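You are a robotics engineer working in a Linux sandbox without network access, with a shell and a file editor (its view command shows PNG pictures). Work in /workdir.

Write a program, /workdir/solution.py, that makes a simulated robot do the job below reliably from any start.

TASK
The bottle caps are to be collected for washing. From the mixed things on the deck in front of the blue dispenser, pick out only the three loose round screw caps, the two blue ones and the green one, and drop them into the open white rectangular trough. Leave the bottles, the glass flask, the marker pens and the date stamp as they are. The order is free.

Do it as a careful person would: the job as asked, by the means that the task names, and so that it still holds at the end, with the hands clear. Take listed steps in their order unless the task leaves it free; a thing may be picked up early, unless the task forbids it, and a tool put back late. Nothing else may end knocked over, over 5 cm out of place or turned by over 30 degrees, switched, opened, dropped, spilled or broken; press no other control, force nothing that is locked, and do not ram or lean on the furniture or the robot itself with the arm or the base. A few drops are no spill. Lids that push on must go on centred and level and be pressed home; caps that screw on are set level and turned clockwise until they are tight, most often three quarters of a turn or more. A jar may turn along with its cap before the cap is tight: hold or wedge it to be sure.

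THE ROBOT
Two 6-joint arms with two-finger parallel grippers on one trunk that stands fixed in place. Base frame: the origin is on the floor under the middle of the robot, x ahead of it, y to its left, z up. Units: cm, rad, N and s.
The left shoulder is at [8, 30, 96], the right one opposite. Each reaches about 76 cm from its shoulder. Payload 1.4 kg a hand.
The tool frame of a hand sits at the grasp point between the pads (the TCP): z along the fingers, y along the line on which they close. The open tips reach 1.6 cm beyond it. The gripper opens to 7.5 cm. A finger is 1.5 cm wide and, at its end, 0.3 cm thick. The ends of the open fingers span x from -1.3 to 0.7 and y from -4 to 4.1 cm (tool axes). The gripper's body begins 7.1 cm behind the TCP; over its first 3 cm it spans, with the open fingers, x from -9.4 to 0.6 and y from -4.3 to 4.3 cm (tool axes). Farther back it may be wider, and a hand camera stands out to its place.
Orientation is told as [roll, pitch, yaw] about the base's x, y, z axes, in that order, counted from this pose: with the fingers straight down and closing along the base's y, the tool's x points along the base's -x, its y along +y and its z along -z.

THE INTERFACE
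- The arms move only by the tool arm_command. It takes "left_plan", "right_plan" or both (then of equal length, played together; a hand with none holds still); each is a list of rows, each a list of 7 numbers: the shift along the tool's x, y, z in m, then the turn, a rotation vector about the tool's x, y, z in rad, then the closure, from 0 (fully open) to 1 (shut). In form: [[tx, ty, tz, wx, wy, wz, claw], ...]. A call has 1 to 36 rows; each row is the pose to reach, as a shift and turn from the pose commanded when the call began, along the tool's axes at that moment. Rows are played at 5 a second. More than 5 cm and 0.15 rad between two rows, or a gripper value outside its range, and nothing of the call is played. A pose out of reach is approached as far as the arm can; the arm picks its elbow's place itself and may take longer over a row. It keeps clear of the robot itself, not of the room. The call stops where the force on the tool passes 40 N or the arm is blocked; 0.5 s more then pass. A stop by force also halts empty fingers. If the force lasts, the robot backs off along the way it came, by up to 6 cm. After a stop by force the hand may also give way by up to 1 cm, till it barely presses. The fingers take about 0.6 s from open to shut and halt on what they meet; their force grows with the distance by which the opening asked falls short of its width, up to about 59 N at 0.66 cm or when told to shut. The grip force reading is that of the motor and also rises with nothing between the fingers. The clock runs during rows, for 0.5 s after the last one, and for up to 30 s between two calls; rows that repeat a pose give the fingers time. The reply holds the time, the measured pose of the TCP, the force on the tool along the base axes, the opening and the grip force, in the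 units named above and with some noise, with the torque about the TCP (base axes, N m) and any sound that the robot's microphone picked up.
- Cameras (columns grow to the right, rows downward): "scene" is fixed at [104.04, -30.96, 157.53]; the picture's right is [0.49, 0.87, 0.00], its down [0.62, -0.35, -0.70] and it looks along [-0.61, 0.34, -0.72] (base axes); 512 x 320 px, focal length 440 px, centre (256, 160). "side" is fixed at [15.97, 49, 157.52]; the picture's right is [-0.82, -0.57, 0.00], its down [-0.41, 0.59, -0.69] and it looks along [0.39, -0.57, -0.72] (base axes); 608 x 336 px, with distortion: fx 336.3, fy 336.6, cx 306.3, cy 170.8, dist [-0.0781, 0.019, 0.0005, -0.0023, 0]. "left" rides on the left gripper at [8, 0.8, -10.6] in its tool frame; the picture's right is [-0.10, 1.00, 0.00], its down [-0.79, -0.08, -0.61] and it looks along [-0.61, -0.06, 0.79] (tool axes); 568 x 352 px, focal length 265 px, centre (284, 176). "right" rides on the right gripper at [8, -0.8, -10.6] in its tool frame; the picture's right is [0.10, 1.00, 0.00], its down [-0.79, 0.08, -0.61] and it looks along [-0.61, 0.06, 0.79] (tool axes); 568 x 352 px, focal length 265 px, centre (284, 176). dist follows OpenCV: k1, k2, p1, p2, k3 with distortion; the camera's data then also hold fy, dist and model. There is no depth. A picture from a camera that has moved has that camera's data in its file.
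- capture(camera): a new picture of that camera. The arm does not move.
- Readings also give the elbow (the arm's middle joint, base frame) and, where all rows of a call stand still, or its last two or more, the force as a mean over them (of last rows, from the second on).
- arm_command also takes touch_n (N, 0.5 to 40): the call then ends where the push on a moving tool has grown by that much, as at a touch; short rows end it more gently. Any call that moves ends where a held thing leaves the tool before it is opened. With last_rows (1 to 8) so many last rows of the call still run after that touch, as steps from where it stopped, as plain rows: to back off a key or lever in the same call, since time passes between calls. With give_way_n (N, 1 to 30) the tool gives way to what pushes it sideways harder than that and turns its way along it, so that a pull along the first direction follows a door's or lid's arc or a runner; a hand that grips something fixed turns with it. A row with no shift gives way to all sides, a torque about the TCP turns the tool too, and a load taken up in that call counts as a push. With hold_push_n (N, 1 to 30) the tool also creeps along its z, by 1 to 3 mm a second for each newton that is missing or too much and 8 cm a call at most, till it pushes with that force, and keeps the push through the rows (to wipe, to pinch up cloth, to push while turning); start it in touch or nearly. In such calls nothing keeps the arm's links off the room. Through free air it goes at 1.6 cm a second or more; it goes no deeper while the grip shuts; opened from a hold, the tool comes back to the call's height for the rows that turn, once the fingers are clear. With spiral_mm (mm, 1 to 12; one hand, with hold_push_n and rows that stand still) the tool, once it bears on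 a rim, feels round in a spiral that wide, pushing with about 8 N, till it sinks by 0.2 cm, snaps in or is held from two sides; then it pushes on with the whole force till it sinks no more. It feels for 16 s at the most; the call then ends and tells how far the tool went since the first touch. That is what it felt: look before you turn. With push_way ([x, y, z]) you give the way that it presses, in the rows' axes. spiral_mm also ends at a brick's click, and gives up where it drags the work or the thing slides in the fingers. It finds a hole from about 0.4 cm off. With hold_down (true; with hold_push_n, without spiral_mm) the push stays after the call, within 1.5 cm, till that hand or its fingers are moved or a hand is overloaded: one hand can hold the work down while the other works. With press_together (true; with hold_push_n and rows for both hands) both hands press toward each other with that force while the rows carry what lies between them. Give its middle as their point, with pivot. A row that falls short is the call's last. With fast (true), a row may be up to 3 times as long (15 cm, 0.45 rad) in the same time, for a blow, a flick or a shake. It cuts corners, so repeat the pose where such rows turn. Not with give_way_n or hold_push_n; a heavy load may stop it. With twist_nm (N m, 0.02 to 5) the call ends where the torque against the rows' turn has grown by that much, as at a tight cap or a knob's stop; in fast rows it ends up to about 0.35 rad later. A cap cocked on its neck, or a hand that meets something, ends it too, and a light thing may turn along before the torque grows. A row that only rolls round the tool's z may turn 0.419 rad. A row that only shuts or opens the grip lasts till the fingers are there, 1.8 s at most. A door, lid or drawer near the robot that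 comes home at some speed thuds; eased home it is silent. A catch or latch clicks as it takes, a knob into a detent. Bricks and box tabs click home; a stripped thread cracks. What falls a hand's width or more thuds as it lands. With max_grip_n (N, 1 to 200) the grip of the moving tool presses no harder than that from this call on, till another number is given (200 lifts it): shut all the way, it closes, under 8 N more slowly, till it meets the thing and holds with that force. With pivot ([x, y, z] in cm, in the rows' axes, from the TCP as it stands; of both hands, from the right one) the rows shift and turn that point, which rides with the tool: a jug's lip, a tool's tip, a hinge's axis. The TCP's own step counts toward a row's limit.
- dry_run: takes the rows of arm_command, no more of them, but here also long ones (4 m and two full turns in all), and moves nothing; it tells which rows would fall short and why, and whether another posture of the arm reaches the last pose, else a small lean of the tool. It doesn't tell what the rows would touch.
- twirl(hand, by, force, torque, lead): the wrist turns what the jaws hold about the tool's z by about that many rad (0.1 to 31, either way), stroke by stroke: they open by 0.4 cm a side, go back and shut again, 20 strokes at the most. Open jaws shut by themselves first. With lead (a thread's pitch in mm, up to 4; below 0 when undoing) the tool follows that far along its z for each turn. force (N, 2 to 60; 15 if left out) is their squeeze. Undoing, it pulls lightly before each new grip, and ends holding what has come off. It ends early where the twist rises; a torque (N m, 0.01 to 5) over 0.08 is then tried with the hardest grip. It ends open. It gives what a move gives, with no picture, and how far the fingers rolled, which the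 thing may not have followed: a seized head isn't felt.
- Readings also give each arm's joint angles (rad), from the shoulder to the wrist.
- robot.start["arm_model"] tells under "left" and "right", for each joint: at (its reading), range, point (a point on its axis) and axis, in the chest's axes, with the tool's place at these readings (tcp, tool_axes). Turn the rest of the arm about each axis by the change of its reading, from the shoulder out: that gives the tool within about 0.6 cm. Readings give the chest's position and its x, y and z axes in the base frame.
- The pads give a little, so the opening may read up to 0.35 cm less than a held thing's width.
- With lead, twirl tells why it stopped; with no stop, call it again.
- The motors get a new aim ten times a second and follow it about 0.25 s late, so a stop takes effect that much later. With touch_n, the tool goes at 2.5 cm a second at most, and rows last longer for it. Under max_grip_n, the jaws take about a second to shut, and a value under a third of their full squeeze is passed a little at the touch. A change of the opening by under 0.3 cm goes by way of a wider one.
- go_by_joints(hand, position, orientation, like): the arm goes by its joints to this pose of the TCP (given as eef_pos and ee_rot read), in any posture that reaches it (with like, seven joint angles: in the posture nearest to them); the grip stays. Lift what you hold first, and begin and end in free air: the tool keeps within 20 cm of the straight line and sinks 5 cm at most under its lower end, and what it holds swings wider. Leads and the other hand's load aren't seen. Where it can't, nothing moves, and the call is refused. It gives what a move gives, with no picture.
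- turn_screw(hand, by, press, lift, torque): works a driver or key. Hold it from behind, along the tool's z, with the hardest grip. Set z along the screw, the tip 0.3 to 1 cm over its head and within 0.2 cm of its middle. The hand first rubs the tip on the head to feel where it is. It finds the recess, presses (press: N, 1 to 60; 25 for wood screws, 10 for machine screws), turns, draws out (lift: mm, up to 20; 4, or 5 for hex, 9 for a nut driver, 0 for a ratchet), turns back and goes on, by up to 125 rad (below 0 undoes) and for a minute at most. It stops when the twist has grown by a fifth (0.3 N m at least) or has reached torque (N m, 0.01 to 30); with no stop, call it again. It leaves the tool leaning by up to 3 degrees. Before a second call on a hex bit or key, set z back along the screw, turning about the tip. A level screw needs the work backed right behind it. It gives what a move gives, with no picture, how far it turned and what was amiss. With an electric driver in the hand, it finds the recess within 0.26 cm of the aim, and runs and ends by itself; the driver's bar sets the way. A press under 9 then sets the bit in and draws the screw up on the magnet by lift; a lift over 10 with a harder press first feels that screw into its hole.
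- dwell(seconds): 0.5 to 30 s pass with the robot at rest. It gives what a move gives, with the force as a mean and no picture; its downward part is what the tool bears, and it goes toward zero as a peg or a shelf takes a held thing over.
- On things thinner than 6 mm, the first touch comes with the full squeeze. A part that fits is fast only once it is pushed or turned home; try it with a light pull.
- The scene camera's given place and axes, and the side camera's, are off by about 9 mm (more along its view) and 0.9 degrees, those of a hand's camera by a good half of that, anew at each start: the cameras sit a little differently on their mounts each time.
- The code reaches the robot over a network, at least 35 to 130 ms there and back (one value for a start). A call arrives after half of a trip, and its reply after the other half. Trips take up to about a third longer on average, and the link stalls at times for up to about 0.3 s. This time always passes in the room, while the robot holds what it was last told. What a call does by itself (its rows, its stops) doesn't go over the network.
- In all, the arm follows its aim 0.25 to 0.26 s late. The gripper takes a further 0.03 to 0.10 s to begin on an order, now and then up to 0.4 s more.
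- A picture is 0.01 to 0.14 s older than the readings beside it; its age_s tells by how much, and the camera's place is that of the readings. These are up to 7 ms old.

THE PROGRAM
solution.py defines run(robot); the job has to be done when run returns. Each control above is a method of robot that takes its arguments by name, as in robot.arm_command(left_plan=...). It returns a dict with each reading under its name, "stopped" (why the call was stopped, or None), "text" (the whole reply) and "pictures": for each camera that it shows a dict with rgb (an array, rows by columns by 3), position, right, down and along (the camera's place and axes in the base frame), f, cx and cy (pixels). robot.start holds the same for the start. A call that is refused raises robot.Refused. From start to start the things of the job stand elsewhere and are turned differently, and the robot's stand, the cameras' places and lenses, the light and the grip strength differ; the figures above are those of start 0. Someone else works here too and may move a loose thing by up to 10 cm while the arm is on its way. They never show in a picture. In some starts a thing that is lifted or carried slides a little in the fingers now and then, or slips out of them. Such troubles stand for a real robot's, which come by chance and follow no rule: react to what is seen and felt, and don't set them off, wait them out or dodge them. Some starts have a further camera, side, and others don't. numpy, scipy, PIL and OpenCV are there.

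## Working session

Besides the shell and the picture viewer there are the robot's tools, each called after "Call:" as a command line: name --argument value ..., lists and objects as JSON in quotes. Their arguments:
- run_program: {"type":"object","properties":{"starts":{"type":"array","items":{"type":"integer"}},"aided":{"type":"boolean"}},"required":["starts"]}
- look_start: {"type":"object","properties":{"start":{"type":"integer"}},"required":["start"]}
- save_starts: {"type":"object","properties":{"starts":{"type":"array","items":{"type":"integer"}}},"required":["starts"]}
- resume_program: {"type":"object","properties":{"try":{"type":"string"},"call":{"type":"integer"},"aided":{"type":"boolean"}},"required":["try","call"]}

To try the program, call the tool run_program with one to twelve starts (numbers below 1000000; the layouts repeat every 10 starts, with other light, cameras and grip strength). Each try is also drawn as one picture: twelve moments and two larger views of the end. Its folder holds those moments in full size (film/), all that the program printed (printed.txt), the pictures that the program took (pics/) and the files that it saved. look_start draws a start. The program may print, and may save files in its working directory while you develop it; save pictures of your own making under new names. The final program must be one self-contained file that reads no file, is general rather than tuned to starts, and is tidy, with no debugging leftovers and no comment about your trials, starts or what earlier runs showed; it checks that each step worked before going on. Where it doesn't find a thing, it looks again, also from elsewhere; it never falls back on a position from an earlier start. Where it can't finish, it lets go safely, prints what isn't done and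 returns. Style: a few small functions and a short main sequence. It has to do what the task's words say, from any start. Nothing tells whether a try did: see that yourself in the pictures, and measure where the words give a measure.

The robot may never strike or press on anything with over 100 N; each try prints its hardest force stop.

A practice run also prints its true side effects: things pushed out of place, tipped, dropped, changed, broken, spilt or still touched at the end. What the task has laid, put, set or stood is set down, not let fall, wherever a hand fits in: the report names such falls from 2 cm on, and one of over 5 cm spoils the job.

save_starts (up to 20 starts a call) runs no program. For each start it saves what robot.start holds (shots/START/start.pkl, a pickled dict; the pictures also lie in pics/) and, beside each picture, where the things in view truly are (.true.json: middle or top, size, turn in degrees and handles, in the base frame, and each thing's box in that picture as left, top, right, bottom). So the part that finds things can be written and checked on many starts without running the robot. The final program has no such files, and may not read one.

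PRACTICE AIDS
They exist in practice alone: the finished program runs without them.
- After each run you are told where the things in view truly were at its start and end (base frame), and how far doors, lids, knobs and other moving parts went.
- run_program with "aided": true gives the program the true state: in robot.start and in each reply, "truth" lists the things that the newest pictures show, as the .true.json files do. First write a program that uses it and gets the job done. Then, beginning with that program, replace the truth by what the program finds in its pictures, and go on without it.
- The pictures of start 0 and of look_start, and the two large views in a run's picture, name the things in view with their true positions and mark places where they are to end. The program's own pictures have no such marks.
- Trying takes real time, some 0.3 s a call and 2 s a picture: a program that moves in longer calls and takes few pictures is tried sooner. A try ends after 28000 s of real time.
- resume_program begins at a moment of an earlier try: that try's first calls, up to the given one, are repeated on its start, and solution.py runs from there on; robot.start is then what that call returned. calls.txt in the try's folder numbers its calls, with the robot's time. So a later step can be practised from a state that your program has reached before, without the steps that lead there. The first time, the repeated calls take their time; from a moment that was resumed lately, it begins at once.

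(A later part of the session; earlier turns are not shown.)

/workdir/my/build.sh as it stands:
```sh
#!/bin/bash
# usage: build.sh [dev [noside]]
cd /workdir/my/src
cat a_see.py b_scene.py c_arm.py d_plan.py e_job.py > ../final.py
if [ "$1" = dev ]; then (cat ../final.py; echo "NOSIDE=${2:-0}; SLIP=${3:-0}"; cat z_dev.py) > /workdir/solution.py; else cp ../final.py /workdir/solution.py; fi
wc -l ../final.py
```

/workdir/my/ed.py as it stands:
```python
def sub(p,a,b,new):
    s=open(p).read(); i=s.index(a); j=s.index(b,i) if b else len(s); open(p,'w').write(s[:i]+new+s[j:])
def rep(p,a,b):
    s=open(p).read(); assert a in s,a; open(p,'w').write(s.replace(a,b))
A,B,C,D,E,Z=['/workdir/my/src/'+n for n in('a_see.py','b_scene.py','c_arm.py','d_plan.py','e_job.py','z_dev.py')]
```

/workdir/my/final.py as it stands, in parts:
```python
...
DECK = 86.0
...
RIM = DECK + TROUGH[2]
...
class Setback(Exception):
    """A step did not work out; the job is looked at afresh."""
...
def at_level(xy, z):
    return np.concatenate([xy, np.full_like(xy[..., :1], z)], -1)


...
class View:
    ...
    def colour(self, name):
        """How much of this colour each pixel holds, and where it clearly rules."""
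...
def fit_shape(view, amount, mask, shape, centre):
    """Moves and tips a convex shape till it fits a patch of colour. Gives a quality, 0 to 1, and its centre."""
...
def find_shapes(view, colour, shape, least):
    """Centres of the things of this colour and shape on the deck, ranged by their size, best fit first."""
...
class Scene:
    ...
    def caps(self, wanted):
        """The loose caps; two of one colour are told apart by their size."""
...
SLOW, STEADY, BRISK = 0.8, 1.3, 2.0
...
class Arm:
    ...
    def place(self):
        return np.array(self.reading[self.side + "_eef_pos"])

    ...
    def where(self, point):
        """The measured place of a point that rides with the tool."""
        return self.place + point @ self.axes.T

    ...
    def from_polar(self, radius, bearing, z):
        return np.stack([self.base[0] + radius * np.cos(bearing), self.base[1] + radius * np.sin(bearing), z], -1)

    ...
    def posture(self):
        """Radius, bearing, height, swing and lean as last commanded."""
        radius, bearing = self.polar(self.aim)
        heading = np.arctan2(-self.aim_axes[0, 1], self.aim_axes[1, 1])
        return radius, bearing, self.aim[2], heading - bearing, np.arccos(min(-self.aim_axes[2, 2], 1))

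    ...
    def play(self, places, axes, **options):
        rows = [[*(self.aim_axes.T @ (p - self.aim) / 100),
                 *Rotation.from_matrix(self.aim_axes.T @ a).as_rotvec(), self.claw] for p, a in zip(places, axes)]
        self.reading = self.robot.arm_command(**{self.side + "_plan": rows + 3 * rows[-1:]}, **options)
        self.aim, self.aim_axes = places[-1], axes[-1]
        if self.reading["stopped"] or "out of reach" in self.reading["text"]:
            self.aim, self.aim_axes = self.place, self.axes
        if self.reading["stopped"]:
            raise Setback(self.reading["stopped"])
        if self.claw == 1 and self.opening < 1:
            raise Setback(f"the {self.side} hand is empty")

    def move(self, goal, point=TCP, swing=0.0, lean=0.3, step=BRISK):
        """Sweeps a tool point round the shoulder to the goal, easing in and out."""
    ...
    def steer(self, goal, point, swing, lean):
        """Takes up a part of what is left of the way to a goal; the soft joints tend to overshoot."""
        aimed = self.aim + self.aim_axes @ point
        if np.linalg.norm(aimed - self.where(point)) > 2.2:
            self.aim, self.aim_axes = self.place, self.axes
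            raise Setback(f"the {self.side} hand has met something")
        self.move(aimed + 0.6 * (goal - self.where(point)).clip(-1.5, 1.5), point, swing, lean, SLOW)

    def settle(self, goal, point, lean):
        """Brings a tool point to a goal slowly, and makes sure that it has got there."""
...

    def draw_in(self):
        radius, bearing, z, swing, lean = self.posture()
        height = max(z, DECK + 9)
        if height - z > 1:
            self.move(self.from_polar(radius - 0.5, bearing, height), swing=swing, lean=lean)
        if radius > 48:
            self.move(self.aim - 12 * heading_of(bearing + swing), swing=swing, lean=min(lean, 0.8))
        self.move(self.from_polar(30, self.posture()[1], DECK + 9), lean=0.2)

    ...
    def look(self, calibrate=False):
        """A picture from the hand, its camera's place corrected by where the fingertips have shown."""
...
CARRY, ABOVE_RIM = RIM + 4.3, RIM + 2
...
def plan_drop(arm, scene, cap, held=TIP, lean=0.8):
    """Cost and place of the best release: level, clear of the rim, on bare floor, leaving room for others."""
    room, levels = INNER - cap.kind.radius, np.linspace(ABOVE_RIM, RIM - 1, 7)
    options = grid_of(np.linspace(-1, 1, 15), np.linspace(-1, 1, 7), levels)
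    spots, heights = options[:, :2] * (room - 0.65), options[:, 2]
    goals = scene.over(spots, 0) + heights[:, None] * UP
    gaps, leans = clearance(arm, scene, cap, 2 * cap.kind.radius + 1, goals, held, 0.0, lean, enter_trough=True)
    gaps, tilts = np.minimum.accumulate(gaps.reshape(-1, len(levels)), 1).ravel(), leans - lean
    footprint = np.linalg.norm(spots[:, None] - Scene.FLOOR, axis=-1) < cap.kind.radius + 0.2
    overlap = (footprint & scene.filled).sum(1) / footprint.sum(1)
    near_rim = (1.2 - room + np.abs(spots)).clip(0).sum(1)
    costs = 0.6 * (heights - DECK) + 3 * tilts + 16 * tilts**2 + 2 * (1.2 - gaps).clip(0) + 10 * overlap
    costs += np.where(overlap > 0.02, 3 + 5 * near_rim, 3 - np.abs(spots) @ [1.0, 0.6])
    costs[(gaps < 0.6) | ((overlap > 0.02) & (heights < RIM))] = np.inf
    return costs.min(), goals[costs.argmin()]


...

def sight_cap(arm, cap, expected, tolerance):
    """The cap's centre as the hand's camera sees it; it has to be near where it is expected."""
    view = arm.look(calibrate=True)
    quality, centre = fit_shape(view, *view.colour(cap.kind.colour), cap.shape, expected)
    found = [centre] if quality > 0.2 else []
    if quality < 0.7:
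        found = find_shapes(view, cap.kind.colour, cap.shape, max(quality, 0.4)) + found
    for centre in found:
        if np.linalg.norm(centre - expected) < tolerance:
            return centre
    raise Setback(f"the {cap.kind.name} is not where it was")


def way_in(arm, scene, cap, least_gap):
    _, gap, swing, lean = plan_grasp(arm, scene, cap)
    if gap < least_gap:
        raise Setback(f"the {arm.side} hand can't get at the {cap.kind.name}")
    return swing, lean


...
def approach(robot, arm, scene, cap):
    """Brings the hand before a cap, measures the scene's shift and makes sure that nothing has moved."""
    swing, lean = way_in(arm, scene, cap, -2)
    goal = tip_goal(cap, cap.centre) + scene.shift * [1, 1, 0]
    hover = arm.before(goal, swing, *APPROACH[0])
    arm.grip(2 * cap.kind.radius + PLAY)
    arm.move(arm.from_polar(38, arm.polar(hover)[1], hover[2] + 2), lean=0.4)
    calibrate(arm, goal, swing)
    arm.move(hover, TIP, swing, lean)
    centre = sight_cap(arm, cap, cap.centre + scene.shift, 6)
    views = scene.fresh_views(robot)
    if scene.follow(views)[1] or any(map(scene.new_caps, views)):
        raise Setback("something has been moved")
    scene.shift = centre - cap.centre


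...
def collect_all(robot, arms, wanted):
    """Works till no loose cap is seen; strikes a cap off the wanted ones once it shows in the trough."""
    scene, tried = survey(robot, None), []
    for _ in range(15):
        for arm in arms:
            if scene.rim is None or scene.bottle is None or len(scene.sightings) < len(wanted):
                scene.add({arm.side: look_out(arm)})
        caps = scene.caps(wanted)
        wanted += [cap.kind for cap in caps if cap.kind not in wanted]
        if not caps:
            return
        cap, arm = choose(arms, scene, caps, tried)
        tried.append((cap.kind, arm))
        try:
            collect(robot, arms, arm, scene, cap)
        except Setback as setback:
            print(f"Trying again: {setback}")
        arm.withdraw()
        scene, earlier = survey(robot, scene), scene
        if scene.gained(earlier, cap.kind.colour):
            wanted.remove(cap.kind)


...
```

```bash
cd /workdir/my; cp -r src src_before_fix; cat > /tmp/p.py <<'E'
import sys; sys.path.insert(0,'/workdir/my')
from ed import *
rep(C,'''        if self.reading["stopped"] or "out of reach" in self.reading["text"]:
            self.aim, self.aim_axes = self.place, self.axes
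        if self.reading["stopped"]:
            raise''','''        if self.reading["stopped"]:
            self.aim, self.aim_axes = self.place, self.axes
            raise''')
rep(C,'''            self.aim, self.aim_axes = self.place, self.axes
            raise Setback(f"the {self.side} hand has met something")
        self.move(aimed + 0.6 * (goal - self.where(point)).clip(-1.5, 1.5), point, swing, lean, SLOW)
''','''            raise Setback(f"the {self.side} hand has met something")
        aimed += 0.6 * (goal - self.where(point)).clip(-1.5, 1.5)
        self.move(at_level(aimed[:2], max(aimed[2], goal[2] - 1)), point, swing, lean, SLOW)
''')
sub(C,'    def draw_in(self):','        if radius > 48:','''    def rise(self):
        """Lifts the hand till its readings show it above the low things."""
        for _ in range(3):
            radius, bearing, z, swing, lean = self.posture()
            missing = DECK + 9 - min(z, self.place[2])
            if missing > 1.5:
                self.move(self.from_polar(radius - 0.5, bearing, z + missing), swing=swing, lean=lean)

    def draw_in(self):
        self.rise()
        radius, bearing, _, swing, lean = self.posture()
''')
rep(D,'np.linspace(ABOVE_RIM, RIM - 1, 7)','np.linspace(ABOVE_RIM, RIM, 5)')
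rep(D,'costs[(gaps < 0.6) | ((overlap > 0.02) & (heights < RIM))] = np.inf','costs[gaps < 0.6] = np.inf')
sub(E,'def sight_cap(','def way_in(','''def sight_cap(arm, cap, expected, tolerance, others=()):
    """The cap's centre as the hand's camera sees it: near where it is expected, and nearer than to other caps."""
    def is_meant(centre):
        return np.linalg.norm(centre - expected) < min([tolerance, *(np.linalg.norm(centre - o) for o in others)])

    view = arm.look(calibrate=True)
    quality, centre = fit_shape(view, *view.colour(cap.kind.colour), cap.shape, expected)
    quality *= is_meant(centre)
    found = [centre] if quality > 0.2 else []
    if quality < 0.7:
        found = [*filter(is_meant, find_shapes(view, cap.kind.colour, cap.shape, max(quality, 0.4))), *found]
    if not found:
        raise Setback(f"the {cap.kind.name} is not where it was")
    return found[0]


''')
rep(E,'''    centre = sight_cap(arm, cap, cap.centre + scene.shift, 6)
''','''    others = [centre + scene.shift for colour, centre, _ in scene.sightings
              if colour == cap.kind.colour and centre is not cap.centre]
    centre = sight_cap(arm, cap, cap.centre + scene.shift, 6, others)
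''')
rep(E,'''        tried.append((cap.kind, arm))
        try:''','''        tried.append((cap.kind, arm))
        shift = scene.shift
        try:''')
rep(E,'''            print(f"Trying again: {setback}")
''','''            print(f"Trying again: {setback}")
            scene.shift = shift
''')
E
python3 /tmp/p.py; ./build.sh dev 1 1; sed -n '/def rise/,/def withdraw/p' src/c_arm.py; awk 'length>120' final.py; cat z4.py | head -40
```

```text
907 ../final.py
    def rise(self):
        """Lifts the hand till its readings show it above the low things."""
        for _ in range(3):
            radius, bearing, z, swing, lean = self.posture()
            missing = DECK + 9 - min(z, self.place[2])
            if missing > 1.5:
                self.move(self.from_polar(radius - 0.5, bearing, z + missing), swing=swing, lean=lean)

    def draw_in(self):
        self.rise()
        radius, bearing, _, swing, lean = self.posture()
        if radius > 48:
            self.move(self.aim - 12 * heading_of(bearing + swing), swing=swing, lean=min(lean, 0.8))
        self.move(self.from_polar(30, self.posture()[1], DECK + 9), lean=0.2)

    def withdraw(self):
import os; os.environ['OMP_NUM_THREADS']='1'
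import sys; sys.path.insert(0,'my')
from z import *
from multiprocessing import Pool
def box(sc,p): return outside(*(np.abs(sc.local(p))-TROUGH[:2]/2))
def trial(seed):
    rng=np.random.default_rng(seed); arms,sc=setup(0); off=np.array([rng.choice([0,5,5]),rng.choice([-5,0,5]),0.])
    sc.sightings=[(c,p+off,r) for c,p,r in sc.sightings]
    while True:
        sc.rim=np.array([rng.uniform(66,70.5),rng.uniform(-7.5,-0.5),RIM])+off; sc.yaw=rng.uniform(0,np.pi)
        sc.bottle=np.array([rng.uniform(62.5,72.5),rng.uniform(18,30),94.6])+off
        if all(box(sc,c)>r+1.0 for _,c,r in sc.sightings) and np.linalg.norm((sc.bottle-sc.sightings[0][1])[:2])>7.8: break
    sc.shift=np.append(rng.normal(size=2)*1.0,rng.normal()*0.5+0.3)
    wanted=list(KINDS); tried=[]; log=[]; worst=9; lean_max=0
    for n in range(15):
        if not sc.sightings: break
        cap,arm=choose(arms,sc,sc.caps(wanted),tried); tried.append((cap.kind,arm))
        g=plan_grasp(arm,sc,cap)
        if g[1]<-0.7: log.append(cap.kind.name[0]+arm.side[0]+'X'); continue
        worst=min(worst,g[1]); lean=float(arm.pose(tip_goal(cap,cap.centre)+sc.shift,TIP,g[2],g[3])[2]); held=np.array([0.2,0,1.1])
        d={a:plan_drop(a,sc,cap,held,lean) for a in arms}
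        if d[arm][0]<min(v[0] for v in d.values())+RELAY_COST:
            goal=d[arm][1]; log.append(cap.kind.name[0]+arm.side[0]+'%.0f'%d[arm][0]); lean_max=max(lean_max,float(arm.pose(goal+sc.shift,held,0.0,lean)[2])-lean)
            sc.filled|=np.linalg.norm(Scene.FLOOR-sc.local(goal),axis=1)<cap.kind.radius+0.1
            sc.sightings=[s for s in sc.sightings if s[1] is not cap.centre]; wanted.remove(cap.kind)
        else:
            p=plan_rest(arms,sc,cap); log.append(cap.kind.name[0]+arm.side[0]+'>')
            sc.sightings=[(c,p if q is cap.centre else q,r) for c,q,r in sc.sightings]
    return seed,len(sc.sightings),round(float(worst),1),round(np.degrees(lean_max)),' '.join(log),off[:2],(sc.rim-off)[:2],round(np.degrees(sc.yaw)),(sc.bottle-off)[:2],sc.shift
if __name__=='__main__':
    R=Pool(2).map(trial,range(int(sys.argv[1])))
    print('unfinished',sum(r[1]>0 for r in R),'of',len(R),'gap pct',np.percentile([r[2] for r in R],[0,2,5,10,25,50]),'tilt',np.percentile([r[3] for r in R],[50,90,100]),'rounds',np.bincount([len(r[4].split()) for r in R]))
    for r in R:
        if r[1] or r[2]<0.3 or len(r[4].split())>5: print(*r)
```

```bash
cd /workdir; time OMP_NUM_THREADS=1 python3 my/z4.py 120
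```

```text
unfinished 0 of 120 gap pct [-0.5  -0.36 -0.    0.1   0.78  1.15] tilt [18. 25. 26.] rounds [ 0  0  0 77 43]
12 0 -0.1 14 nr3 wr4 gr7 [ 5. -5.] [70.26 -6.17] 32 [66.   20.77] [-0.63 -1.32  0.25]
13 0 -0.2 26 wl> wr7 nl9 gr18 [5. 5.] [69.85 -1.82] 47 [63.27 29.36] [1.83 0.03 0.04]
20 0 0.0 8 nr3 wr3 gr5 [ 5. -5.] [68.08 -6.65] 94 [66.59 18.86] [-0.91 -0.9  -0.2 ]
25 0 -0.3 11 nr3 wl> wr4 gr8 [ 5. -5.] [66.   -5.98] 66 [62.52 20.32] [ 1.04 -0.54  1.41]
31 0 0.2 18 wl4 nr4 gr8 [5. 5.] [66.3  -2.79] 85 [69.27 18.48] [0.78 0.27 0.88]
55 0 -0.0 23 wl> wr5 nr14 gr16 [5. 5.] [69.92 -5.97] 41 [67.43 27.04] [ 1.5  -1.17  0.71]
59 0 0.1 17 nr3 gr5 wl> wr11 [5. 0.] [69.72 -6.68] 68 [64.36 19.92] [-0.09 -1.09  1.38]
63 0 -0.4 26 nr5 wl> wr8 gr13 [5. 0.] [70.47 -6.12] 91 [64.5  20.07] [1.41 0.2  0.91]
72 0 -0.0 22 wl4 nl6 gr7 [5. 5.] [66.03 -5.88] 21 [69.66 21.73] [1.   1.11 0.46]
76 0 0.1 25 wl5 nl13 gr> gl16 [5. 5.] [70.43 -2.72] 130 [63.28 21.71] [0.63 1.43 0.99]
90 0 0.1 26 wl> wr5 nr9 gr14 [5. 0.] [69.07 -3.87] 75 [69.46 19.5 ] [1.76 1.2  0.62]
100 0 0.2 25 wl5 nl13 gr14 [5. 5.] [68.68 -5.48] 8 [72.24 25.16] [0.7  0.7  0.67]
104 0 -0.5 20 wl> wr5 nr14 gr15 [5. 5.] [69.11 -5.99] 23 [66.25 27.05] [ 2.18 -0.28  0.15]
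110 0 0.1 24 wl4 nl5 gr> gl9 [5. 5.] [68.31 -2.51] 90 [64.9  28.52] [0.52 1.21 1.24]
115 0 -0.4 17 nl4 wl7 gr13 [5. 5.] [68.72 -3.69] 148 [62.51 19.41] [ 0.   -0.23 -0.05]
119 0 0.2 23 wl4 nl8 gr14 [5. 5.] [69.29 -1.77] 26 [70.07 18.29] [ 0.79 -0.2   0.66]
real	1m57.958s
user	3m36.862s
sys	0m13.010s
```

Call:
run_program --starts '[999998,118,128,112,113,114,115,116,117,119]' --aided true

```text
start 999998: the program ran to its end; ended at 284 s after 164 calls; force stops 0; side effects: none; picture: runs/030_start999998/film.png
truly, at the start (base frame, cm): wide blue screw cap middle [63.0, 11.0, 87.0], turned 0.0 degrees; white reagent trough middle [68.3, -4.3, 88.0], turned -75.0 degrees; narrow blue screw cap middle [57.0, 1.0, 87.0], turned 0.0 degrees; sterile water bottle cap middle [68.0, -18.0, 86.8], turned 0.0 degrees; blue marker pen middle [57.0, -34.8, 86.9], turned 10.0 degrees; blue marker cap middle [57.9, -39.9, 86.9], turned 10.0 degrees; blue bottle middle [70.4, 22.4, 94.6], turned 89.0 degrees; black marker cap middle [75.2, -16.6, 86.9], turned 20.0 degrees; black marker pen middle [77.0, -21.5, 86.9], turned 20.0 degrees; tall glass flask middle [82.8, 27.7, 98.5], turned 0.0 degrees
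truly, at the end (base frame, cm): wide blue screw cap middle [66.4, -1.5, 87.4], turned -8.0 degrees; white reagent trough middle [68.3, -4.3, 88.0], turned -75.0 degrees; narrow blue screw cap middle [67.8, -7.9, 87.4], turned -12.0 degrees; sterile water bottle cap middle [69.1, -5.0, 88.2], turned 3.0 degrees; blue marker pen middle [57.0, -34.8, 86.9], turned 10.0 degrees; blue marker cap middle [57.9, -39.9, 86.9], turned 10.0 degrees; blue bottle middle [70.4, 22.4, 94.6], turned 89.0 degrees; black marker cap middle [75.2, -16.6, 86.9], turned 20.0 degrees
truly, parts that move: dispenser plate carrier slides from 0 (shut) to 148 (open) mm: 0 at the start, 0 to 0 on the way, 0 at the end; blue pump cover turns from 0 (shut) to 95 (open) degrees: -0 at the start, -0 to -0 on the way, -0 at the end
Trying again: the left hand is empty
Trying again: the right hand is empty
Trying again: the right hand is empty
All three caps lie in the trough.
RESULT ok W[-3.2  -1.11 87.4 ]/0 N[ 3.35 -1.41 87.4 ]/0 G[ 0.88  0.59 88.2 ]/40

start 118: the program ran to its end; ended at 260 s after 153 calls; force stops 0; side effects: none; picture: runs/030_start118/film.png
truly, at the start (base frame, cm): wide blue screw cap middle [63.0, 11.0, 87.0], turned 0.0 degrees; white reagent trough middle [68.3, -4.3, 88.0], turned -75.0 degrees; narrow blue screw cap middle [57.0, 1.0, 87.0], turned 0.0 degrees; sterile water bottle cap middle [68.0, -18.0, 86.8], turned 0.0 degrees; blue marker pen middle [57.0, -34.8, 86.9], turned 10.0 degrees; blue marker cap middle [57.9, -39.9, 86.9], turned 10.0 degrees; blue bottle middle [70.4, 22.4, 94.6], turned 89.0 degrees; black marker cap middle [75.2, -16.6, 86.9], turned 20.0 degrees; black marker pen middle [77.0, -21.5, 86.9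], turned 20.0 degrees; tall glass flask middle [82.8, 27.7, 98.5], turned 0.0 degrees
truly, at the end (base frame, cm): wide blue screw cap middle [65.6, -1.1, 87.4], turned -11.0 degrees; white reagent trough middle [68.0, -4.5, 88.0], turned -76.0 degrees; narrow blue screw cap middle [67.6, -8.0, 87.4], turned -12.0 degrees; sterile water bottle cap middle [69.2, -3.3, 87.2], turned 7.0 degrees; blue marker pen middle [57.0, -34.8, 86.9], turned 10.0 degrees; blue marker cap middle [57.9, -39.9, 86.9], turned 10.0 degrees; blue bottle middle [70.4, 22.4, 94.6], turned 89.0 degrees; black marker cap middle [75.2, -16.6, 86.9], turned 20.0 degrees
truly, parts that move: dispenser plate carrier slides from 0 (shut) to 148 (open) mm: 0 at the start, 0 to 0 on the way, 0 at the end; blue pump cover turns from 0 (shut) to 95 (open) degrees: -0 at the start, -0 to -0 on the way, -0 at the end
Trying again: the left hand is empty
Trying again: the right hand is empty
All three caps lie in the trough.
RESULT ok W[-3.88 -1.51 87.4 ]/0 N[ 3.3  -1.23 87.4 ]/0 G[-0.87  1.45 87.2 ]/0

start 128: the program ran to its end; ended at 225 s after 130 calls; force stops 0; side effects: none; picture: runs/030_start128/film.png
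truly, at the start (base frame, cm): wide blue screw cap middle [63.0, 11.0, 87.0], turned 0.0 degrees; white reagent trough middle [68.3, -4.3, 88.0], turned -75.0 degrees; narrow blue screw cap middle [57.0, 1.0, 87.0], turned 0.0 degrees; sterile water bottle cap middle [68.0, -18.0, 86.8], turned 0.0 degrees; blue marker pen middle [57.0, -34.8, 86.9], turned 10.0 degrees; blue marker cap middle [57.9, -39.9, 86.9], turned 10.0 degrees; blue bottle middle [70.4, 22.4, 94.6], turned 89.0 degrees; black marker cap middle [75.2, -16.6, 86.9], turned 20.0 degrees; black marker pen middle [77.0, -21.5, 86.9], turned 20.0 degrees; tall glass flask middle [82.8, 27.7, 98.5], turned 0.0 degrees
truly, at the end (base frame, cm): wide blue screw cap middle [68.6, -7.3, 87.4], turned -16.0 degrees; white reagent trough middle [68.2, -4.3, 88.0], turned -74.0 degrees; narrow blue screw cap middle [65.9, -1.3, 87.4], turned 0.0 degrees; sterile water bottle cap middle [70.1, -2.1, 88.3], turned -94.0 degrees; blue marker pen middle [57.0, -34.8, 86.9], turned 10.0 degrees; blue marker cap middle [57.9, -39.9, 86.9], turned 10.0 degrees; blue bottle middle [70.4, 22.4, 94.6], turned 89.0 degrees; black marker cap middle [75.2, -16.6, 86.9], turned 20.0 degrees
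truly, parts that move: dispenser plate carrier slides from 0 (shut) to 148 (open) mm: 0 at the start, 0 to 0 on the way, 0 at the end; blue pump cover turns from 0 (shut) to 95 (open) degrees: -0 at the start, -0 to -0 on the way, -0 at the end
Trying again: the left hand is empty
All three caps lie in the trough.
RESULT ok W[ 2.99 -0.44 87.4 ]/0 N[-3.52 -1.38 87.4 ]/0 G[-1.59  2.43 88.3 ]/90

start 112: the program ran to its end; ended at 255 s after 149 calls; force stops 0; side effects: none; picture: runs/030_start112/film.png
truly, at the start (base frame, cm): wide blue screw cap middle [63.0, 11.0, 87.0], turned 0.0 degrees; white reagent trough middle [69.2, -4.2, 88.0], turned 108.0 degrees; narrow blue screw cap middle [57.0, 1.0, 87.0], turned 0.0 degrees; sterile water bottle cap middle [68.0, -18.0, 86.8], turned 0.0 degrees; blue marker pen middle [57.0, -34.8, 86.9], turned 10.0 degrees; blue marker cap middle [57.9, -39.9, 86.9], turned 10.0 degrees; blue bottle middle [63.6, 28.1, 94.6], turned -33.0 degrees; small blue-capped bottle middle [74.8, 39.6, 90.6], turned 53.0 degrees; black marker cap middle [75.2, -16.6, 86.9], turned 20.0 degrees; black marker pen middle [77.0, -21.5, 86.9], turned 20.0 degrees; tall glass flask middle [82.8, 27.7, 98.5], turned 0.0 degrees
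truly, at the end (base frame, cm): wide blue screw cap middle [65.1, 6.7, 87.4], turned -11.0 degrees; white reagent trough middle [66.8, 4.1, 88.0], turned 109.0 degrees; narrow blue screw cap middle [66.8, 0.6, 87.4], turned 4.0 degrees; sterile water bottle cap middle [69.9, 4.4, 88.3], turned 112.0 degrees; blue marker pen middle [57.0, -34.8, 86.9], turned 10.0 degrees; blue marker cap middle [57.9, -39.9, 86.9], turned 10.0 degrees; blue bottle middle [63.6, 28.1, 94.6], turned -33.0 degrees; small blue-capped bottle middle [74.8, 39.6, 90.6], turned 53.0 degrees; black marker cap middle [75.2, -16.6, 86.9], turned 20.0 degrees
truly, parts that move: dispenser plate carrier slides from 0 (shut) to 148 (open) mm: 0 at the start, 0 to 0 on the way, 0 at the end; blue pump cover turns from 0 (shut) to 95 (open) degrees: -0 at the start, -0 to -0 on the way, -0 at the end
Trying again: the left hand is empty
Trying again: the right hand is empty
All three caps lie in the trough.
RESULT ok W[ 3.01  0.76 87.4 ]/0 N[-3.31  1.14 87.4 ]/0 G[-0.73 -3.03 88.3 ]/90

start 113: the program ran to its end; ended at 265 s after 152 calls; force stops 0; side effects: none; picture: runs/030_start113/film.png
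truly, at the start (base frame, cm): wide blue screw cap middle [68.0, 16.0, 87.0], turned 0.0 degrees; white reagent trough middle [73.2, 0.6, 88.0], turned -156.0 degrees; narrow blue screw cap middle [62.0, 6.0, 87.0], turned 0.0 degrees; sterile water bottle cap middle [73.0, -13.0, 86.8], turned 0.0 degrees; blue marker pen middle [62.0, -29.8, 86.9], turned 10.0 degrees; blue marker cap middle [62.9, -34.9, 86.9], turned 10.0 degrees; blue bottle middle [71.1, 24.4, 94.6], turned 176.0 degrees; black marker pen middle [82.0, -16.5, 86.9], turned 20.0 degrees; black marker cap middle [80.2, -11.6, 86.9], turned 20.0 degrees
truly, at the end (base frame, cm): wide blue screw cap middle [70.2, 0.3, 87.4], turned -53.0 degrees; white reagent trough middle [73.2, 0.6, 88.0], turned -156.0 degrees; narrow blue screw cap middle [75.2, 2.8, 87.4], turned 7.0 degrees; sterile water bottle cap middle [72.9, -2.3, 88.3], turned 20.0 degrees; blue marker pen middle [62.0, -29.8, 86.9], turned 10.0 degrees; blue marker cap middle [62.9, -34.9, 86.9], turned 10.0 degrees; blue bottle middle [71.1, 24.4, 94.6], turned 176.0 degrees
truly, parts that move: dispenser plate carrier slides from 0 (shut) to 148 (open) mm: 0 at the start, 0 to 0 on the way, 0 at the end; blue pump cover turns from 0 (shut) to 95 (open) degrees: -0 at the start, -0 to -0 on the way, -0 at the end
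Trying again: the left hand is empty
Trying again: the right hand is empty
All three caps lie in the trough.
RESULT ok W[ 2.86 -0.95 87.4 ]/0 N[-2.72 -1.2  87.4 ]/0 G[ 1.45  2.53 88.3 ]/90

start 114: the program ran to its end; ended at 301 s after 178 calls; force stops 0; side effects: none; picture: runs/030_start114/film.png
truly, at the start (base frame, cm): wide blue screw cap middle [68.0, 6.0, 87.0], turned 0.0 degrees; white reagent trough middle [71.8, -11.1, 88.0], turned 81.0 degrees; narrow blue screw cap middle [62.0, -4.0, 87.0], turned 0.0 degrees; sterile water bottle cap middle [73.0, -23.0, 86.8], turned 0.0 degrees; blue marker pen middle [62.0, -39.8, 86.9], turned 10.0 degrees; blue marker cap middle [62.9, -44.9, 86.9], turned 10.0 degrees; blue bottle middle [71.1, 18.4, 94.6], turned 94.0 degrees; black marker cap middle [80.2, -21.6, 86.9], turned 20.0 degrees; black marker pen middle [82.0, -26.5, 86.9], turned 20.0 degrees
truly, at the end (base frame, cm): wide blue screw cap middle [74.1, -1.4, 88.7], turned 95.0 degrees; white reagent trough middle [73.8, -2.8, 88.0], turned 81.0 degrees; narrow blue screw cap middle [75.2, -4.8, 88.5], turned 11.0 degrees; sterile water bottle cap middle [71.1, -6.6, 88.3], turned 86.0 degrees; blue marker pen middle [62.0, -39.8, 86.9], turned 10.0 degrees; blue marker cap middle [62.9, -44.9, 86.9], turned 10.0 degrees; blue bottle middle [71.1, 18.4, 94.6], turned 94.0 degrees
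truly, parts that move: dispenser plate carrier slides from 0 (shut) to 148 (open) mm: 0 at the start, 0 to 0 on the way, 0 at the end; blue pump cover turns from 0 (shut) to 95 (open) degrees: -0 at the start, -0 to -0 on the way, -0 at the end
Setting the wide blue cap down: the left hand can't get at the trough well
Trying again: the left hand is empty
Trying again: the right hand is empty
Trying again: the right hand is empty
All three caps lie in the trough.
RESULT ok W[ 1.43 -0.08 88.7 ]/90 N[-1.76 -1.7  88.5 ]/90 G[-4.18  2.07 88.3 ]/90

start 115: the program ran to its end; ended at 287 s after 170 calls; force stops 0; side effects: none; picture: runs/030_start115/film.png
truly, at the start (base frame, cm): wide blue screw cap middle [63.0, 16.0, 87.0], turned 0.0 degrees; white reagent trough middle [68.4, 3.2, 88.0], turned 0.0 degrees; narrow blue screw cap middle [57.0, 6.0, 87.0], turned 0.0 degrees; sterile water bottle cap middle [68.0, -13.0, 86.8], turned 0.0 degrees; blue marker pen middle [57.0, -29.8, 86.9], turned 10.0 degrees; blue marker cap middle [57.9, -34.9, 86.9], turned 10.0 degrees; blue bottle middle [70.0, 25.1, 94.6], turned 36.0 degrees; small blue-capped bottle middle [72.8, 46.2, 90.6], turned -12.0 degrees; black marker pen middle [77.0, -16.5, 86.9], turned 20.0 degrees; black marker cap middle [75.2, -11.6, 86.9], turned 20.0 degrees; tall glass flask middle [82.8, 32.7, 98.5], turned 0.0 degrees; clear microplate middle [78.5, -45.0, 101.7], turned 0.0 degrees
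truly, at the end (base frame, cm): wide blue screw cap middle [64.6, 4.6, 87.4], turned -12.0 degrees; white reagent trough middle [68.3, 3.3, 88.0], turned 0.0 degrees; narrow blue screw cap middle [72.0, 3.1, 87.4], turned -27.0 degrees; sterile water bottle cap middle [67.7, 2.0, 88.2], turned 11.0 degrees; blue marker pen middle [57.0, -29.8, 86.9], turned 10.0 degrees; blue marker cap middle [57.9, -34.9, 86.9], turned 10.0 degrees; blue bottle middle [70.0, 25.1, 94.6], turned 36.0 degrees; small blue-capped bottle middle [72.8, 46.2, 90.6], turned -12.0 degrees
truly, parts that move: dispenser plate carrier slides from 0 (shut) to 148 (open) mm: 0 at the start, 0 to 0 on the way, 0 at the end; blue pump cover turns from 0 (shut) to 95 (open) degrees: -0 at the start, -0 to -0 on the way, -0 at the end
Trying again: the left hand is empty
Trying again: the left hand is empty
Trying again: the right hand is empty
All three caps lie in the trough.
RESULT ok W[-3.7  1.3 87.4]/0 N[ 3.7 -0.2 87.4]/0 G[-0.6 -1.3 88.2]/35

start 116: the program ran to its end; ended at 319 s after 193 calls; force stops 0; side effects: none; picture: runs/030_start116/film.png
truly, at the start (base frame, cm): wide blue screw cap middle [68.0, 11.0, 87.0], turned 0.0 degrees; white reagent trough middle [73.2, -4.1, 88.0], turned -119.0 degrees; narrow blue screw cap middle [62.0, 1.0, 87.0], turned 0.0 degrees; sterile water bottle cap middle [73.0, -18.0, 86.8], turned 0.0 degrees; blue marker pen middle [62.0, -34.8, 86.9], turned 10.0 degrees; blue marker cap middle [62.9, -39.9, 86.9], turned 10.0 degrees; blue bottle middle [74.1, 28.7, 94.6], turned 82.0 degrees; black marker cap middle [80.2, -16.6, 86.9], turned 20.0 degrees; black marker pen middle [82.0, -21.5, 86.9], turned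 20.0 degrees
truly, at the end (base frame, cm): wide blue screw cap middle [72.3, -5.6, 87.4], turned -21.0 degrees; white reagent trough middle [73.1, -4.1, 88.0], turned -119.0 degrees; narrow blue screw cap middle [73.8, -1.0, 87.4], turned 3.0 degrees; sterile water bottle cap middle [69.4, -6.8, 88.3], turned -70.0 degrees; blue marker pen middle [62.0, -34.8, 86.9], turned 10.0 degrees; blue marker cap middle [62.9, -39.9, 86.9], turned 10.0 degrees; blue bottle middle [74.1, 28.7, 94.6], turned 82.0 degrees
truly, parts that move: dispenser plate carrier slides from 0 (shut) to 148 (open) mm: 0 at the start, 0 to 0 on the way, 0 at the end; blue pump cover turns from 0 (shut) to 95 (open) degrees: -0 at the start, -0 to -0 on the way, -0 at the end
Setting the wide blue cap down: the left hand can't get at the trough well
Trying again: the right hand is empty
Trying again: the right hand is empty
All three caps lie in the trough.
RESULT ok W[ 1.7   0.03 87.4 ]/0 N[-3.05 -0.89 87.4 ]/0 G[ 4.16 -1.93 88.3 ]/90

start 117: the program ran to its end; ended at 308 s after 178 calls; force stops 0; side effects: none; picture: runs/030_start117/film.png
truly, at the start (base frame, cm): wide blue screw cap middle [68.0, 6.0, 87.0], turned 0.0 degrees; white reagent trough middle [74.0, -6.8, 88.0], turned -150.0 degrees; narrow blue screw cap middle [62.0, -4.0, 87.0], turned 0.0 degrees; sterile water bottle cap middle [73.0, -23.0, 86.8], turned 0.0 degrees; blue marker pen middle [62.0, -39.8, 86.9], turned 10.0 degrees; blue marker cap middle [62.9, -44.9, 86.9], turned 10.0 degrees; blue bottle middle [75.2, 23.6, 94.6], turned 155.0 degrees; small blue-capped bottle middle [80.9, 34.6, 90.6], turned 127.0 degrees; black marker cap middle [80.2, -21.6, 86.9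], turned 20.0 degrees; black marker pen middle [82.0, -26.5, 86.9], turned 20.0 degrees
truly, at the end (base frame, cm): wide blue screw cap middle [70.8, -7.1, 87.4], turned -17.0 degrees; white reagent trough middle [74.0, -6.8, 88.0], turned -150.0 degrees; narrow blue screw cap middle [76.2, -4.3, 87.4], turned -5.0 degrees; sterile water bottle cap middle [78.3, -7.1, 88.4], turned -165.0 degrees; blue marker pen middle [62.0, -39.8, 86.9], turned 10.0 degrees; blue marker cap middle [62.9, -44.9, 86.9], turned 10.0 degrees; blue bottle middle [75.2, 23.6, 94.6], turned 155.0 degrees
truly, parts that move: dispenser plate carrier slides from 0 (shut) to 148 (open) mm: 0 at the start, 0 to 0 on the way, 0 at the end; blue pump cover turns from 0 (shut) to 95 (open) degrees: -0 at the start, -0 to -0 on the way, -0 at the end
Setting the wide blue cap down: the left hand can't get at the trough well
Trying again: the right hand is empty
Trying again: the right hand is empty
All three caps lie in the trough.
RESULT ok W[ 2.92 -1.34 87.4 ]/0 N[-3.16 -1.07 87.4 ]/0 G[-3.57  2.41 88.4 ]/110

start 119: the program ran to its end; ended at 308 s after 177 calls; force stops 0; side effects: none; picture: runs/030_start119/film.png
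truly, at the start (base frame, cm): wide blue screw cap middle [63.0, 6.0, 87.0], turned 0.0 degrees; white reagent trough middle [68.7, -6.0, 88.0], turned 34.0 degrees; narrow blue screw cap middle [57.0, -4.0, 87.0], turned 0.0 degrees; sterile water bottle cap middle [68.0, -23.0, 86.8], turned 0.0 degrees; blue marker pen middle [57.0, -39.8, 86.9], turned 10.0 degrees; blue marker cap middle [57.9, -44.9, 86.9], turned 10.0 degrees; blue bottle middle [64.4, 17.1, 94.6], turned 123.0 degrees; black marker cap middle [75.2, -21.6, 86.9], turned 20.0 degrees; black marker pen middle [77.0, -26.5, 86.9], turned 20.0 degrees; small blue-capped bottle middle [78.1, 36.8, 90.6], turned -101.0 degrees; tall glass flask middle [82.8, 22.7, 98.5], turned 0.0 degrees; date stamp middle [81.0, -14.0, 90.2], turned 0.0 degrees
truly, at the end (base frame, cm): wide blue screw cap middle [67.9, -8.2, 87.4], turned -9.0 degrees; white reagent trough middle [68.7, -6.0, 88.0], turned 34.0 degrees; narrow blue screw cap middle [70.6, -3.3, 87.4], turned 2.0 degrees; sterile water bottle cap middle [66.4, -4.2, 88.3], turned 41.0 degrees; blue marker pen middle [57.0, -39.8, 86.9], turned 10.0 degrees; blue marker cap middle [57.9, -44.9, 86.9], turned 10.0 degrees; blue bottle middle [64.4, 17.1, 94.6], turned 123.0 degrees; black marker cap middle [75.2, -21.6, 86.9], turned 20.0 degrees; black marker pen middle [77.0, -26.5, 86.9], turned 20.0 degrees
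truly, parts that move: dispenser plate carrier slides from 0 (shut) to 148 (open) mm: 0 at the start, 0 to 0 on the way, 0 at the end; blue pump cover turns from 0 (shut) to 95 (open) degrees: -0 at the start, -0 to -0 on the way, -0 at the end
Trying again: the right hand is empty
Trying again: the right hand is empty
Trying again: the right hand is empty
All three caps lie in the trough.
RESULT ok W[-1.89 -1.38 87.4 ]/0 N[ 3.08  1.18 87.4 ]/0 G[-0.9   2.78 88.3 ]/88
```

```bash
cd /workdir/runs; for k in 112 114; do echo == $k; grep -nE "MOVED|release|SETBACK|SLIP|choose|TRUE|pick_up|refit" 030_start$k/dev.txt | cut -c1-210; done
```

```text
== 112
2:         TRUE trough [69.2, -4.2, 88.0] 108.0 W[16.37  1.2  87.  ]/0 N[ 8.72 10.   87.  ]/0 G[-12.75   5.41  86.8 ]/0
3:  10.6 choose (wide blue cap@[62.06 10.91 87.  ], left) | caps (wide blue cap@[62.06 10.91 87.  ], narrow blue cap@[56.05  0.75 87.  ], green cap@[ 67.34 -18.42  86.85]) grasp (0.51, 2.17, 0.00, 0.80) drops (
11:  43.5 pick_up ([0.31 0.   1.1 ], 0.80) w 4.47 shift [ 1.52  0.11 -0.76]
12:  43.5       SLIP W sight_trough 0 14
13:  47.2       MOVED white reagent trough [69.2, -4.2, 88.0] [66.8, 4.1, 88.0] 108.0 109.0 0
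14:  47.2 sight_trough SETBACK the left hand is empty
17:         TRUE trough [66.8, 4.1, 88.0] 109.0 W[10.68  5.21 87.  ]/0 N[ 0.26 10.28 87.  ]/0 G[-21.29   6.06  86.8 ]/0
18:  56.6 choose (wide blue cap@[57.36 12.42 87.  ], left) | caps (wide blue cap@[57.36 12.42 87.  ], narrow blue cap@[56.05  0.75 87.  ], green cap@[ 67.33 -18.42  86.85]) grasp (0.46, 2.17, 0.00, 0.80) drops 
24:  83.8 pick_up ([0.22 0.   1.13], 0.80) w 4.48 shift [ 1.55  0.13 -0.82]
25:  86.5 refit_trough  0.79 prior err [ 0.34  0.12 -0.  ] fit err [ 0.42 -0.23 -0.21] tilt 1
26:  89.3 refit_trough  0.66 prior err [ 0.38  0.1  -0.05] fit err [ 0.16 -0.1  -0.07] tilt 1
27:  95.9 release goal [3.15 1.05] 91.5 r 64.1 miss [0.   0.11 0.25] lean 46 w 4.48 true local [ 3.07  0.63 91.7 ] tilt 1 err [0.42 0.06 0.2 ]
30:         TRUE trough [66.8, 4.1, 88.0] 109.0 W[ 2.98  0.67 87.4 ]/0 N[ 0.26 10.28 87.  ]/0 G[-21.29   6.06  86.8 ]/0
31: 107.0 choose (narrow blue cap@[56.06  0.76 87.  ], left) | caps (narrow blue cap@[56.06  0.76 87.  ], green cap@[ 67.33 -18.41  86.85]) grasp (0.50, 2.17, 0.00, 0.80) drops (2.41, 2.83)
37: 134.5 pick_up ([0.34 0.   1.09], 0.80) w 4.09 shift [ 1.47  0.37 -0.75]
38: 136.8 refit_trough  0.80 prior err [0.13 0.03 0.01] fit err [ 0.26 -0.01 -0.16] tilt 0
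39: 139.8 refit_trough  0.78 prior err [ 0.12  0.13 -0.06] fit err [-0.03  0.09 -0.06] tilt 0
40: 145.7 release goal [-3.35  1.25] 91.5 r 68.1 miss [-0.09 -0.03  0.43] lean 52 w 4.06 true local [-3.18  1.2  91.8 ] tilt 6 err [-0.01  0.17  0.3 ]
43:         TRUE trough [66.8, 4.1, 88.0] 109.0 W[ 2.98  0.67 87.4 ]/0 N[-3.21  1.11 87.4 ]/0 G[-21.29   6.06  86.8 ]/0
44: 158.8 choose (green cap@[ 67.34 -18.41  86.85], right) | caps (green cap@[ 67.34 -18.41  86.85]) grasp (0.54, 2.16, 0.00, 0.80) drops (8.24, 9.10)
52: 190.5 pick_up ([0.33 0.   1.29], 0.80) w 3.67 shift [1.18 0.92 0.01]
53: 190.5       SLIP G sight_trough 4 19
54: 195.0 sight_trough SETBACK the right hand is empty
57:         TRUE trough [66.8, 4.1, 88.0] 109.0 W[ 2.98  0.67 87.4 ]/0 N[-3.21  1.11 87.4 ]/0 G[-15.59   9.7   86.8 ]/0
58: 204.4 choose (green cap@[ 61.93 -14.18  86.85], right) | caps (green cap@[ 61.93 -14.18  86.85]) grasp (0.50, 2.16, 0.00, 0.80) drops (8.24, 9.10)
63: 229.3 pick_up ([0.21 0.   1.5 ], 0.80) w 3.68 shift [ 1.33  0.92 -0.01]
64: 233.2 refit_trough  0.56 prior err [ 0.09 -0.03 -0.22] fit err [ 0.   -0.09 -0.37] tilt 0
65: 235.8 refit_trough  0.65 prior err [ 0.04 -0.07 -0.3 ] fit err [-0.24 -0.18 -0.13] tilt 2
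66: 242.1 release goal [-0.51 -0.97] 90.0 r 71.4 miss [-0.02  0.08  0.68] lean 58 w 3.68 true local [-0.51 -0.88 90.2 ] tilt 13 err [-0.08 -0.04  0.2 ]
69:         TRUE trough [66.8, 4.1, 88.0] 109.0 W[ 3.01  0.76 87.4 ]/0 N[-3.31  1.14 87.4 ]/0 G[-0.73 -3.03 88.3 ]/90
== 114
2:         TRUE trough [71.8, -11.1, 88.0] 81.0 W[16.3   6.43 87.  ]/0 N[ 5.48 10.79 87.  ]/0 G[-11.57  -3.05  86.8 ]/0
4:  20.1 choose (wide blue cap@[68.12  4.94 87.  ], left) | caps (wide blue cap@[68.12  4.94 87.  ], narrow blue cap@[62.11 -4.96 87.  ], green cap@[ 72.87 -23.89  86.85]) grasp (0.61, 2.00, 0.00, 0.80) drops (
13:  54.1       SLIP W pick_up 1 10
14:  56.8 pick_up ([-0.05  0.    1.22], 0.81) w 2.6 shift [ 1.05  1.18 -0.83]
17:         TRUE trough [71.8, -11.1, 88.0] 81.0 W[16.28  7.14 87.  ]/0 N[ 5.48 10.79 87.  ]/0 G[-11.57  -3.05  86.8 ]/0
18:  68.8 choose (narrow blue cap@[62.11 -4.97 87.  ], right) | caps (wide blue cap@[67.41  5.01 87.  ], narrow blue cap@[62.11 -4.97 87.  ], green cap@[ 72.86 -24.    86.85]) grasp (0.53, 2.13, 0.00, 0.80) dro
23:  89.0       MOVED white reagent trough [71.8, -11.1, 88.0] [73.5, -4.0, 88.0] 81.0 81.0 0
27:  97.5       SLIP N pick_up 2 10
28: 100.0 pick_up ([0.27 0.   1.34], 0.80) w 4.76 shift [0.31 1.7  0.18]
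29: 103.3 sight_trough SETBACK the right hand is empty
32:         TRUE trough [73.5, -4.0, 88.0] 81.0 W[ 9.01  7.7  87.  ]/0 N[-2.56 12.35 87.  ]/0 G[-18.84  -2.48  86.8 ]/0
33: 113.6 choose (wide blue cap@[67.48  4.91 87.  ], left) | caps (wide blue cap@[67.48  4.91 87.  ], narrow blue cap@[61.   -5.53 87.  ], green cap@[ 72.85 -23.87  86.85]) grasp (0.58, 2.16, 0.00, 0.80) drops 
39: 140.4 pick_up ([0.18 0.   1.19], 0.80) w 4.48 shift [ 0.62  1.41 -0.84]
40: 143.1 refit_trough  0.70 prior err [-0.13  0.39 -0.02] fit err [ 0.17 -0.42 -0.09] tilt 5
41: 145.7 refit_trough  0.67 prior err [-0.38  0.41  0.06] fit err [-0.08 -0.22  0.  ] tilt 14
42: 150.7 release goal [3.15 1.05] 92.0 r 74.7 miss [0.15 0.07 0.22] lean 70 w 4.48 true local [ 3.18  1.01 92.2 ] tilt 24 err [-0.07  0.01  0.2 ]
45:         TRUE trough [73.5, -4.0, 88.0] 81.0 W[ 0.58  0.19 88.7 ]/90 N[-2.56 12.35 87.  ]/0 G[-18.84  -2.48  86.8 ]/0
46: 162.9 choose (narrow blue cap@[61.   -5.54 87.  ], right) | caps (narrow blue cap@[61.   -5.54 87.  ], green cap@[ 72.85 -23.85  86.85]) grasp (0.52, 2.13, 0.00, 0.80) drops (13.66, 10.20)
52: 188.8 pick_up ([0.41 0.   1.21], 0.80) w 4.06 shift [0.38 1.63 0.14]
53: 191.8 refit_trough  0.52 prior err [-0.53  0.26 -0.05] fit err [-0.18 -0.15 -0.24] tilt 0
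54: 194.6 refit_trough  0.67 prior err [-0.54  0.22 -0.35] fit err [-0.27 -0.16 -0.3 ] tilt 8
55: 199.8       MOVED wide blue screw cap [73.4, -3.4, 88.7] [73.4, -2.9, 88.6] 101.0 97.0 89
56: 199.8       MOVED white reagent trough [73.5, -4.0, 88.0] [73.3, -2.8, 88.0] 81.0 79.0 0
57: 199.8 release goal [-2.87  0.83] 91.5 r 70.8 miss [-0.05  0.12  0.44] lean 59 w 4.06 true local [-4.1   0.63 91.5 ] tilt 13 err [-0.08 -1.22  0.  ]
58: 201.4       MOVED wide blue screw cap [73.4, -2.9, 88.6] [73.5, -1.5, 88.7] 97.0 93.0 90
61:         TRUE trough [73.3, -2.9, 88.0] 79.0 W[ 1.41  0.07 88.7 ]/90 N[-1.72 -1.66 88.5 ]/90 G[-19.79  -3.54  86.8 ]/0
62: 211.1 choose (green cap@[ 72.86 -23.87  86.85], right) | caps (green cap@[ 72.86 -23.87  86.85]) grasp (0.68, 1.49, 0.00, 0.80) drops (13.15, 9.66)
67: 235.3 pick_up ([0.22 0.   1.21], 0.86) w 3.68 shift [0.95 1.15 0.22]
68: 235.3       SLIP G sight_trough 2 16
69: 239.3 sight_trough SETBACK the right hand is empty
72:         TRUE trough [73.3, -2.9, 88.0] 79.0 W[ 1.41  0.07 88.7 ]/90 N[-1.72 -1.66 88.5 ]/90 G[-21.01   2.23  86.8 ]/0
73: 248.9 choose (green cap@[ 67.04 -23.94  86.85], right) | caps (green cap@[ 67.04 -23.94  86.85]) grasp (0.53, 2.13, 0.00, 0.80) drops (13.15, 9.66)
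80: 275.6 pick_up ([0.28 0.   1.34], 0.80) w 3.68 shift [ 0.91  1.08 -0.02]
81: 279.7 refit_trough  0.58 prior err [ 0.25 -0.54 -0.03] fit err [ 1.92 -0.13 -0.51] tilt 0
82: 282.5 refit_trough  0.68 prior err [ 0.22 -0.62 -0.25] fit err [-0.3  -0.08  0.04] tilt 9
83: 289.4       MOVED wide blue screw cap [73.5, -1.5, 88.7] [74.1, -1.4, 88.7] 93.0 95.0 90
84: 289.4       MOVED white reagent trough [73.3, -2.9, 88.0] [73.8, -2.8, 88.0] 79.0 81.0 0
85: 289.4       MOVED narrow blue screw cap [74.6, -4.9, 88.5] [75.0, -4.8, 88.5] 9.0 11.0 90
86: 289.4 release goal [-3.04  0.97] 91.5 r 71.1 miss [ 0.01 -0.03 -0.24] lean 59 w 3.68 true local [-3.46  1.38 90.8 ] tilt 14 err [-0.37 -0.4  -0.7 ]
89:         TRUE trough [73.8, -2.8, 88.0] 81.0 W[ 1.43 -0.08 88.7 ]/90 N[-1.76 -1.7  88.5 ]/90 G[-4.18  2.07 88.3 ]/90
```

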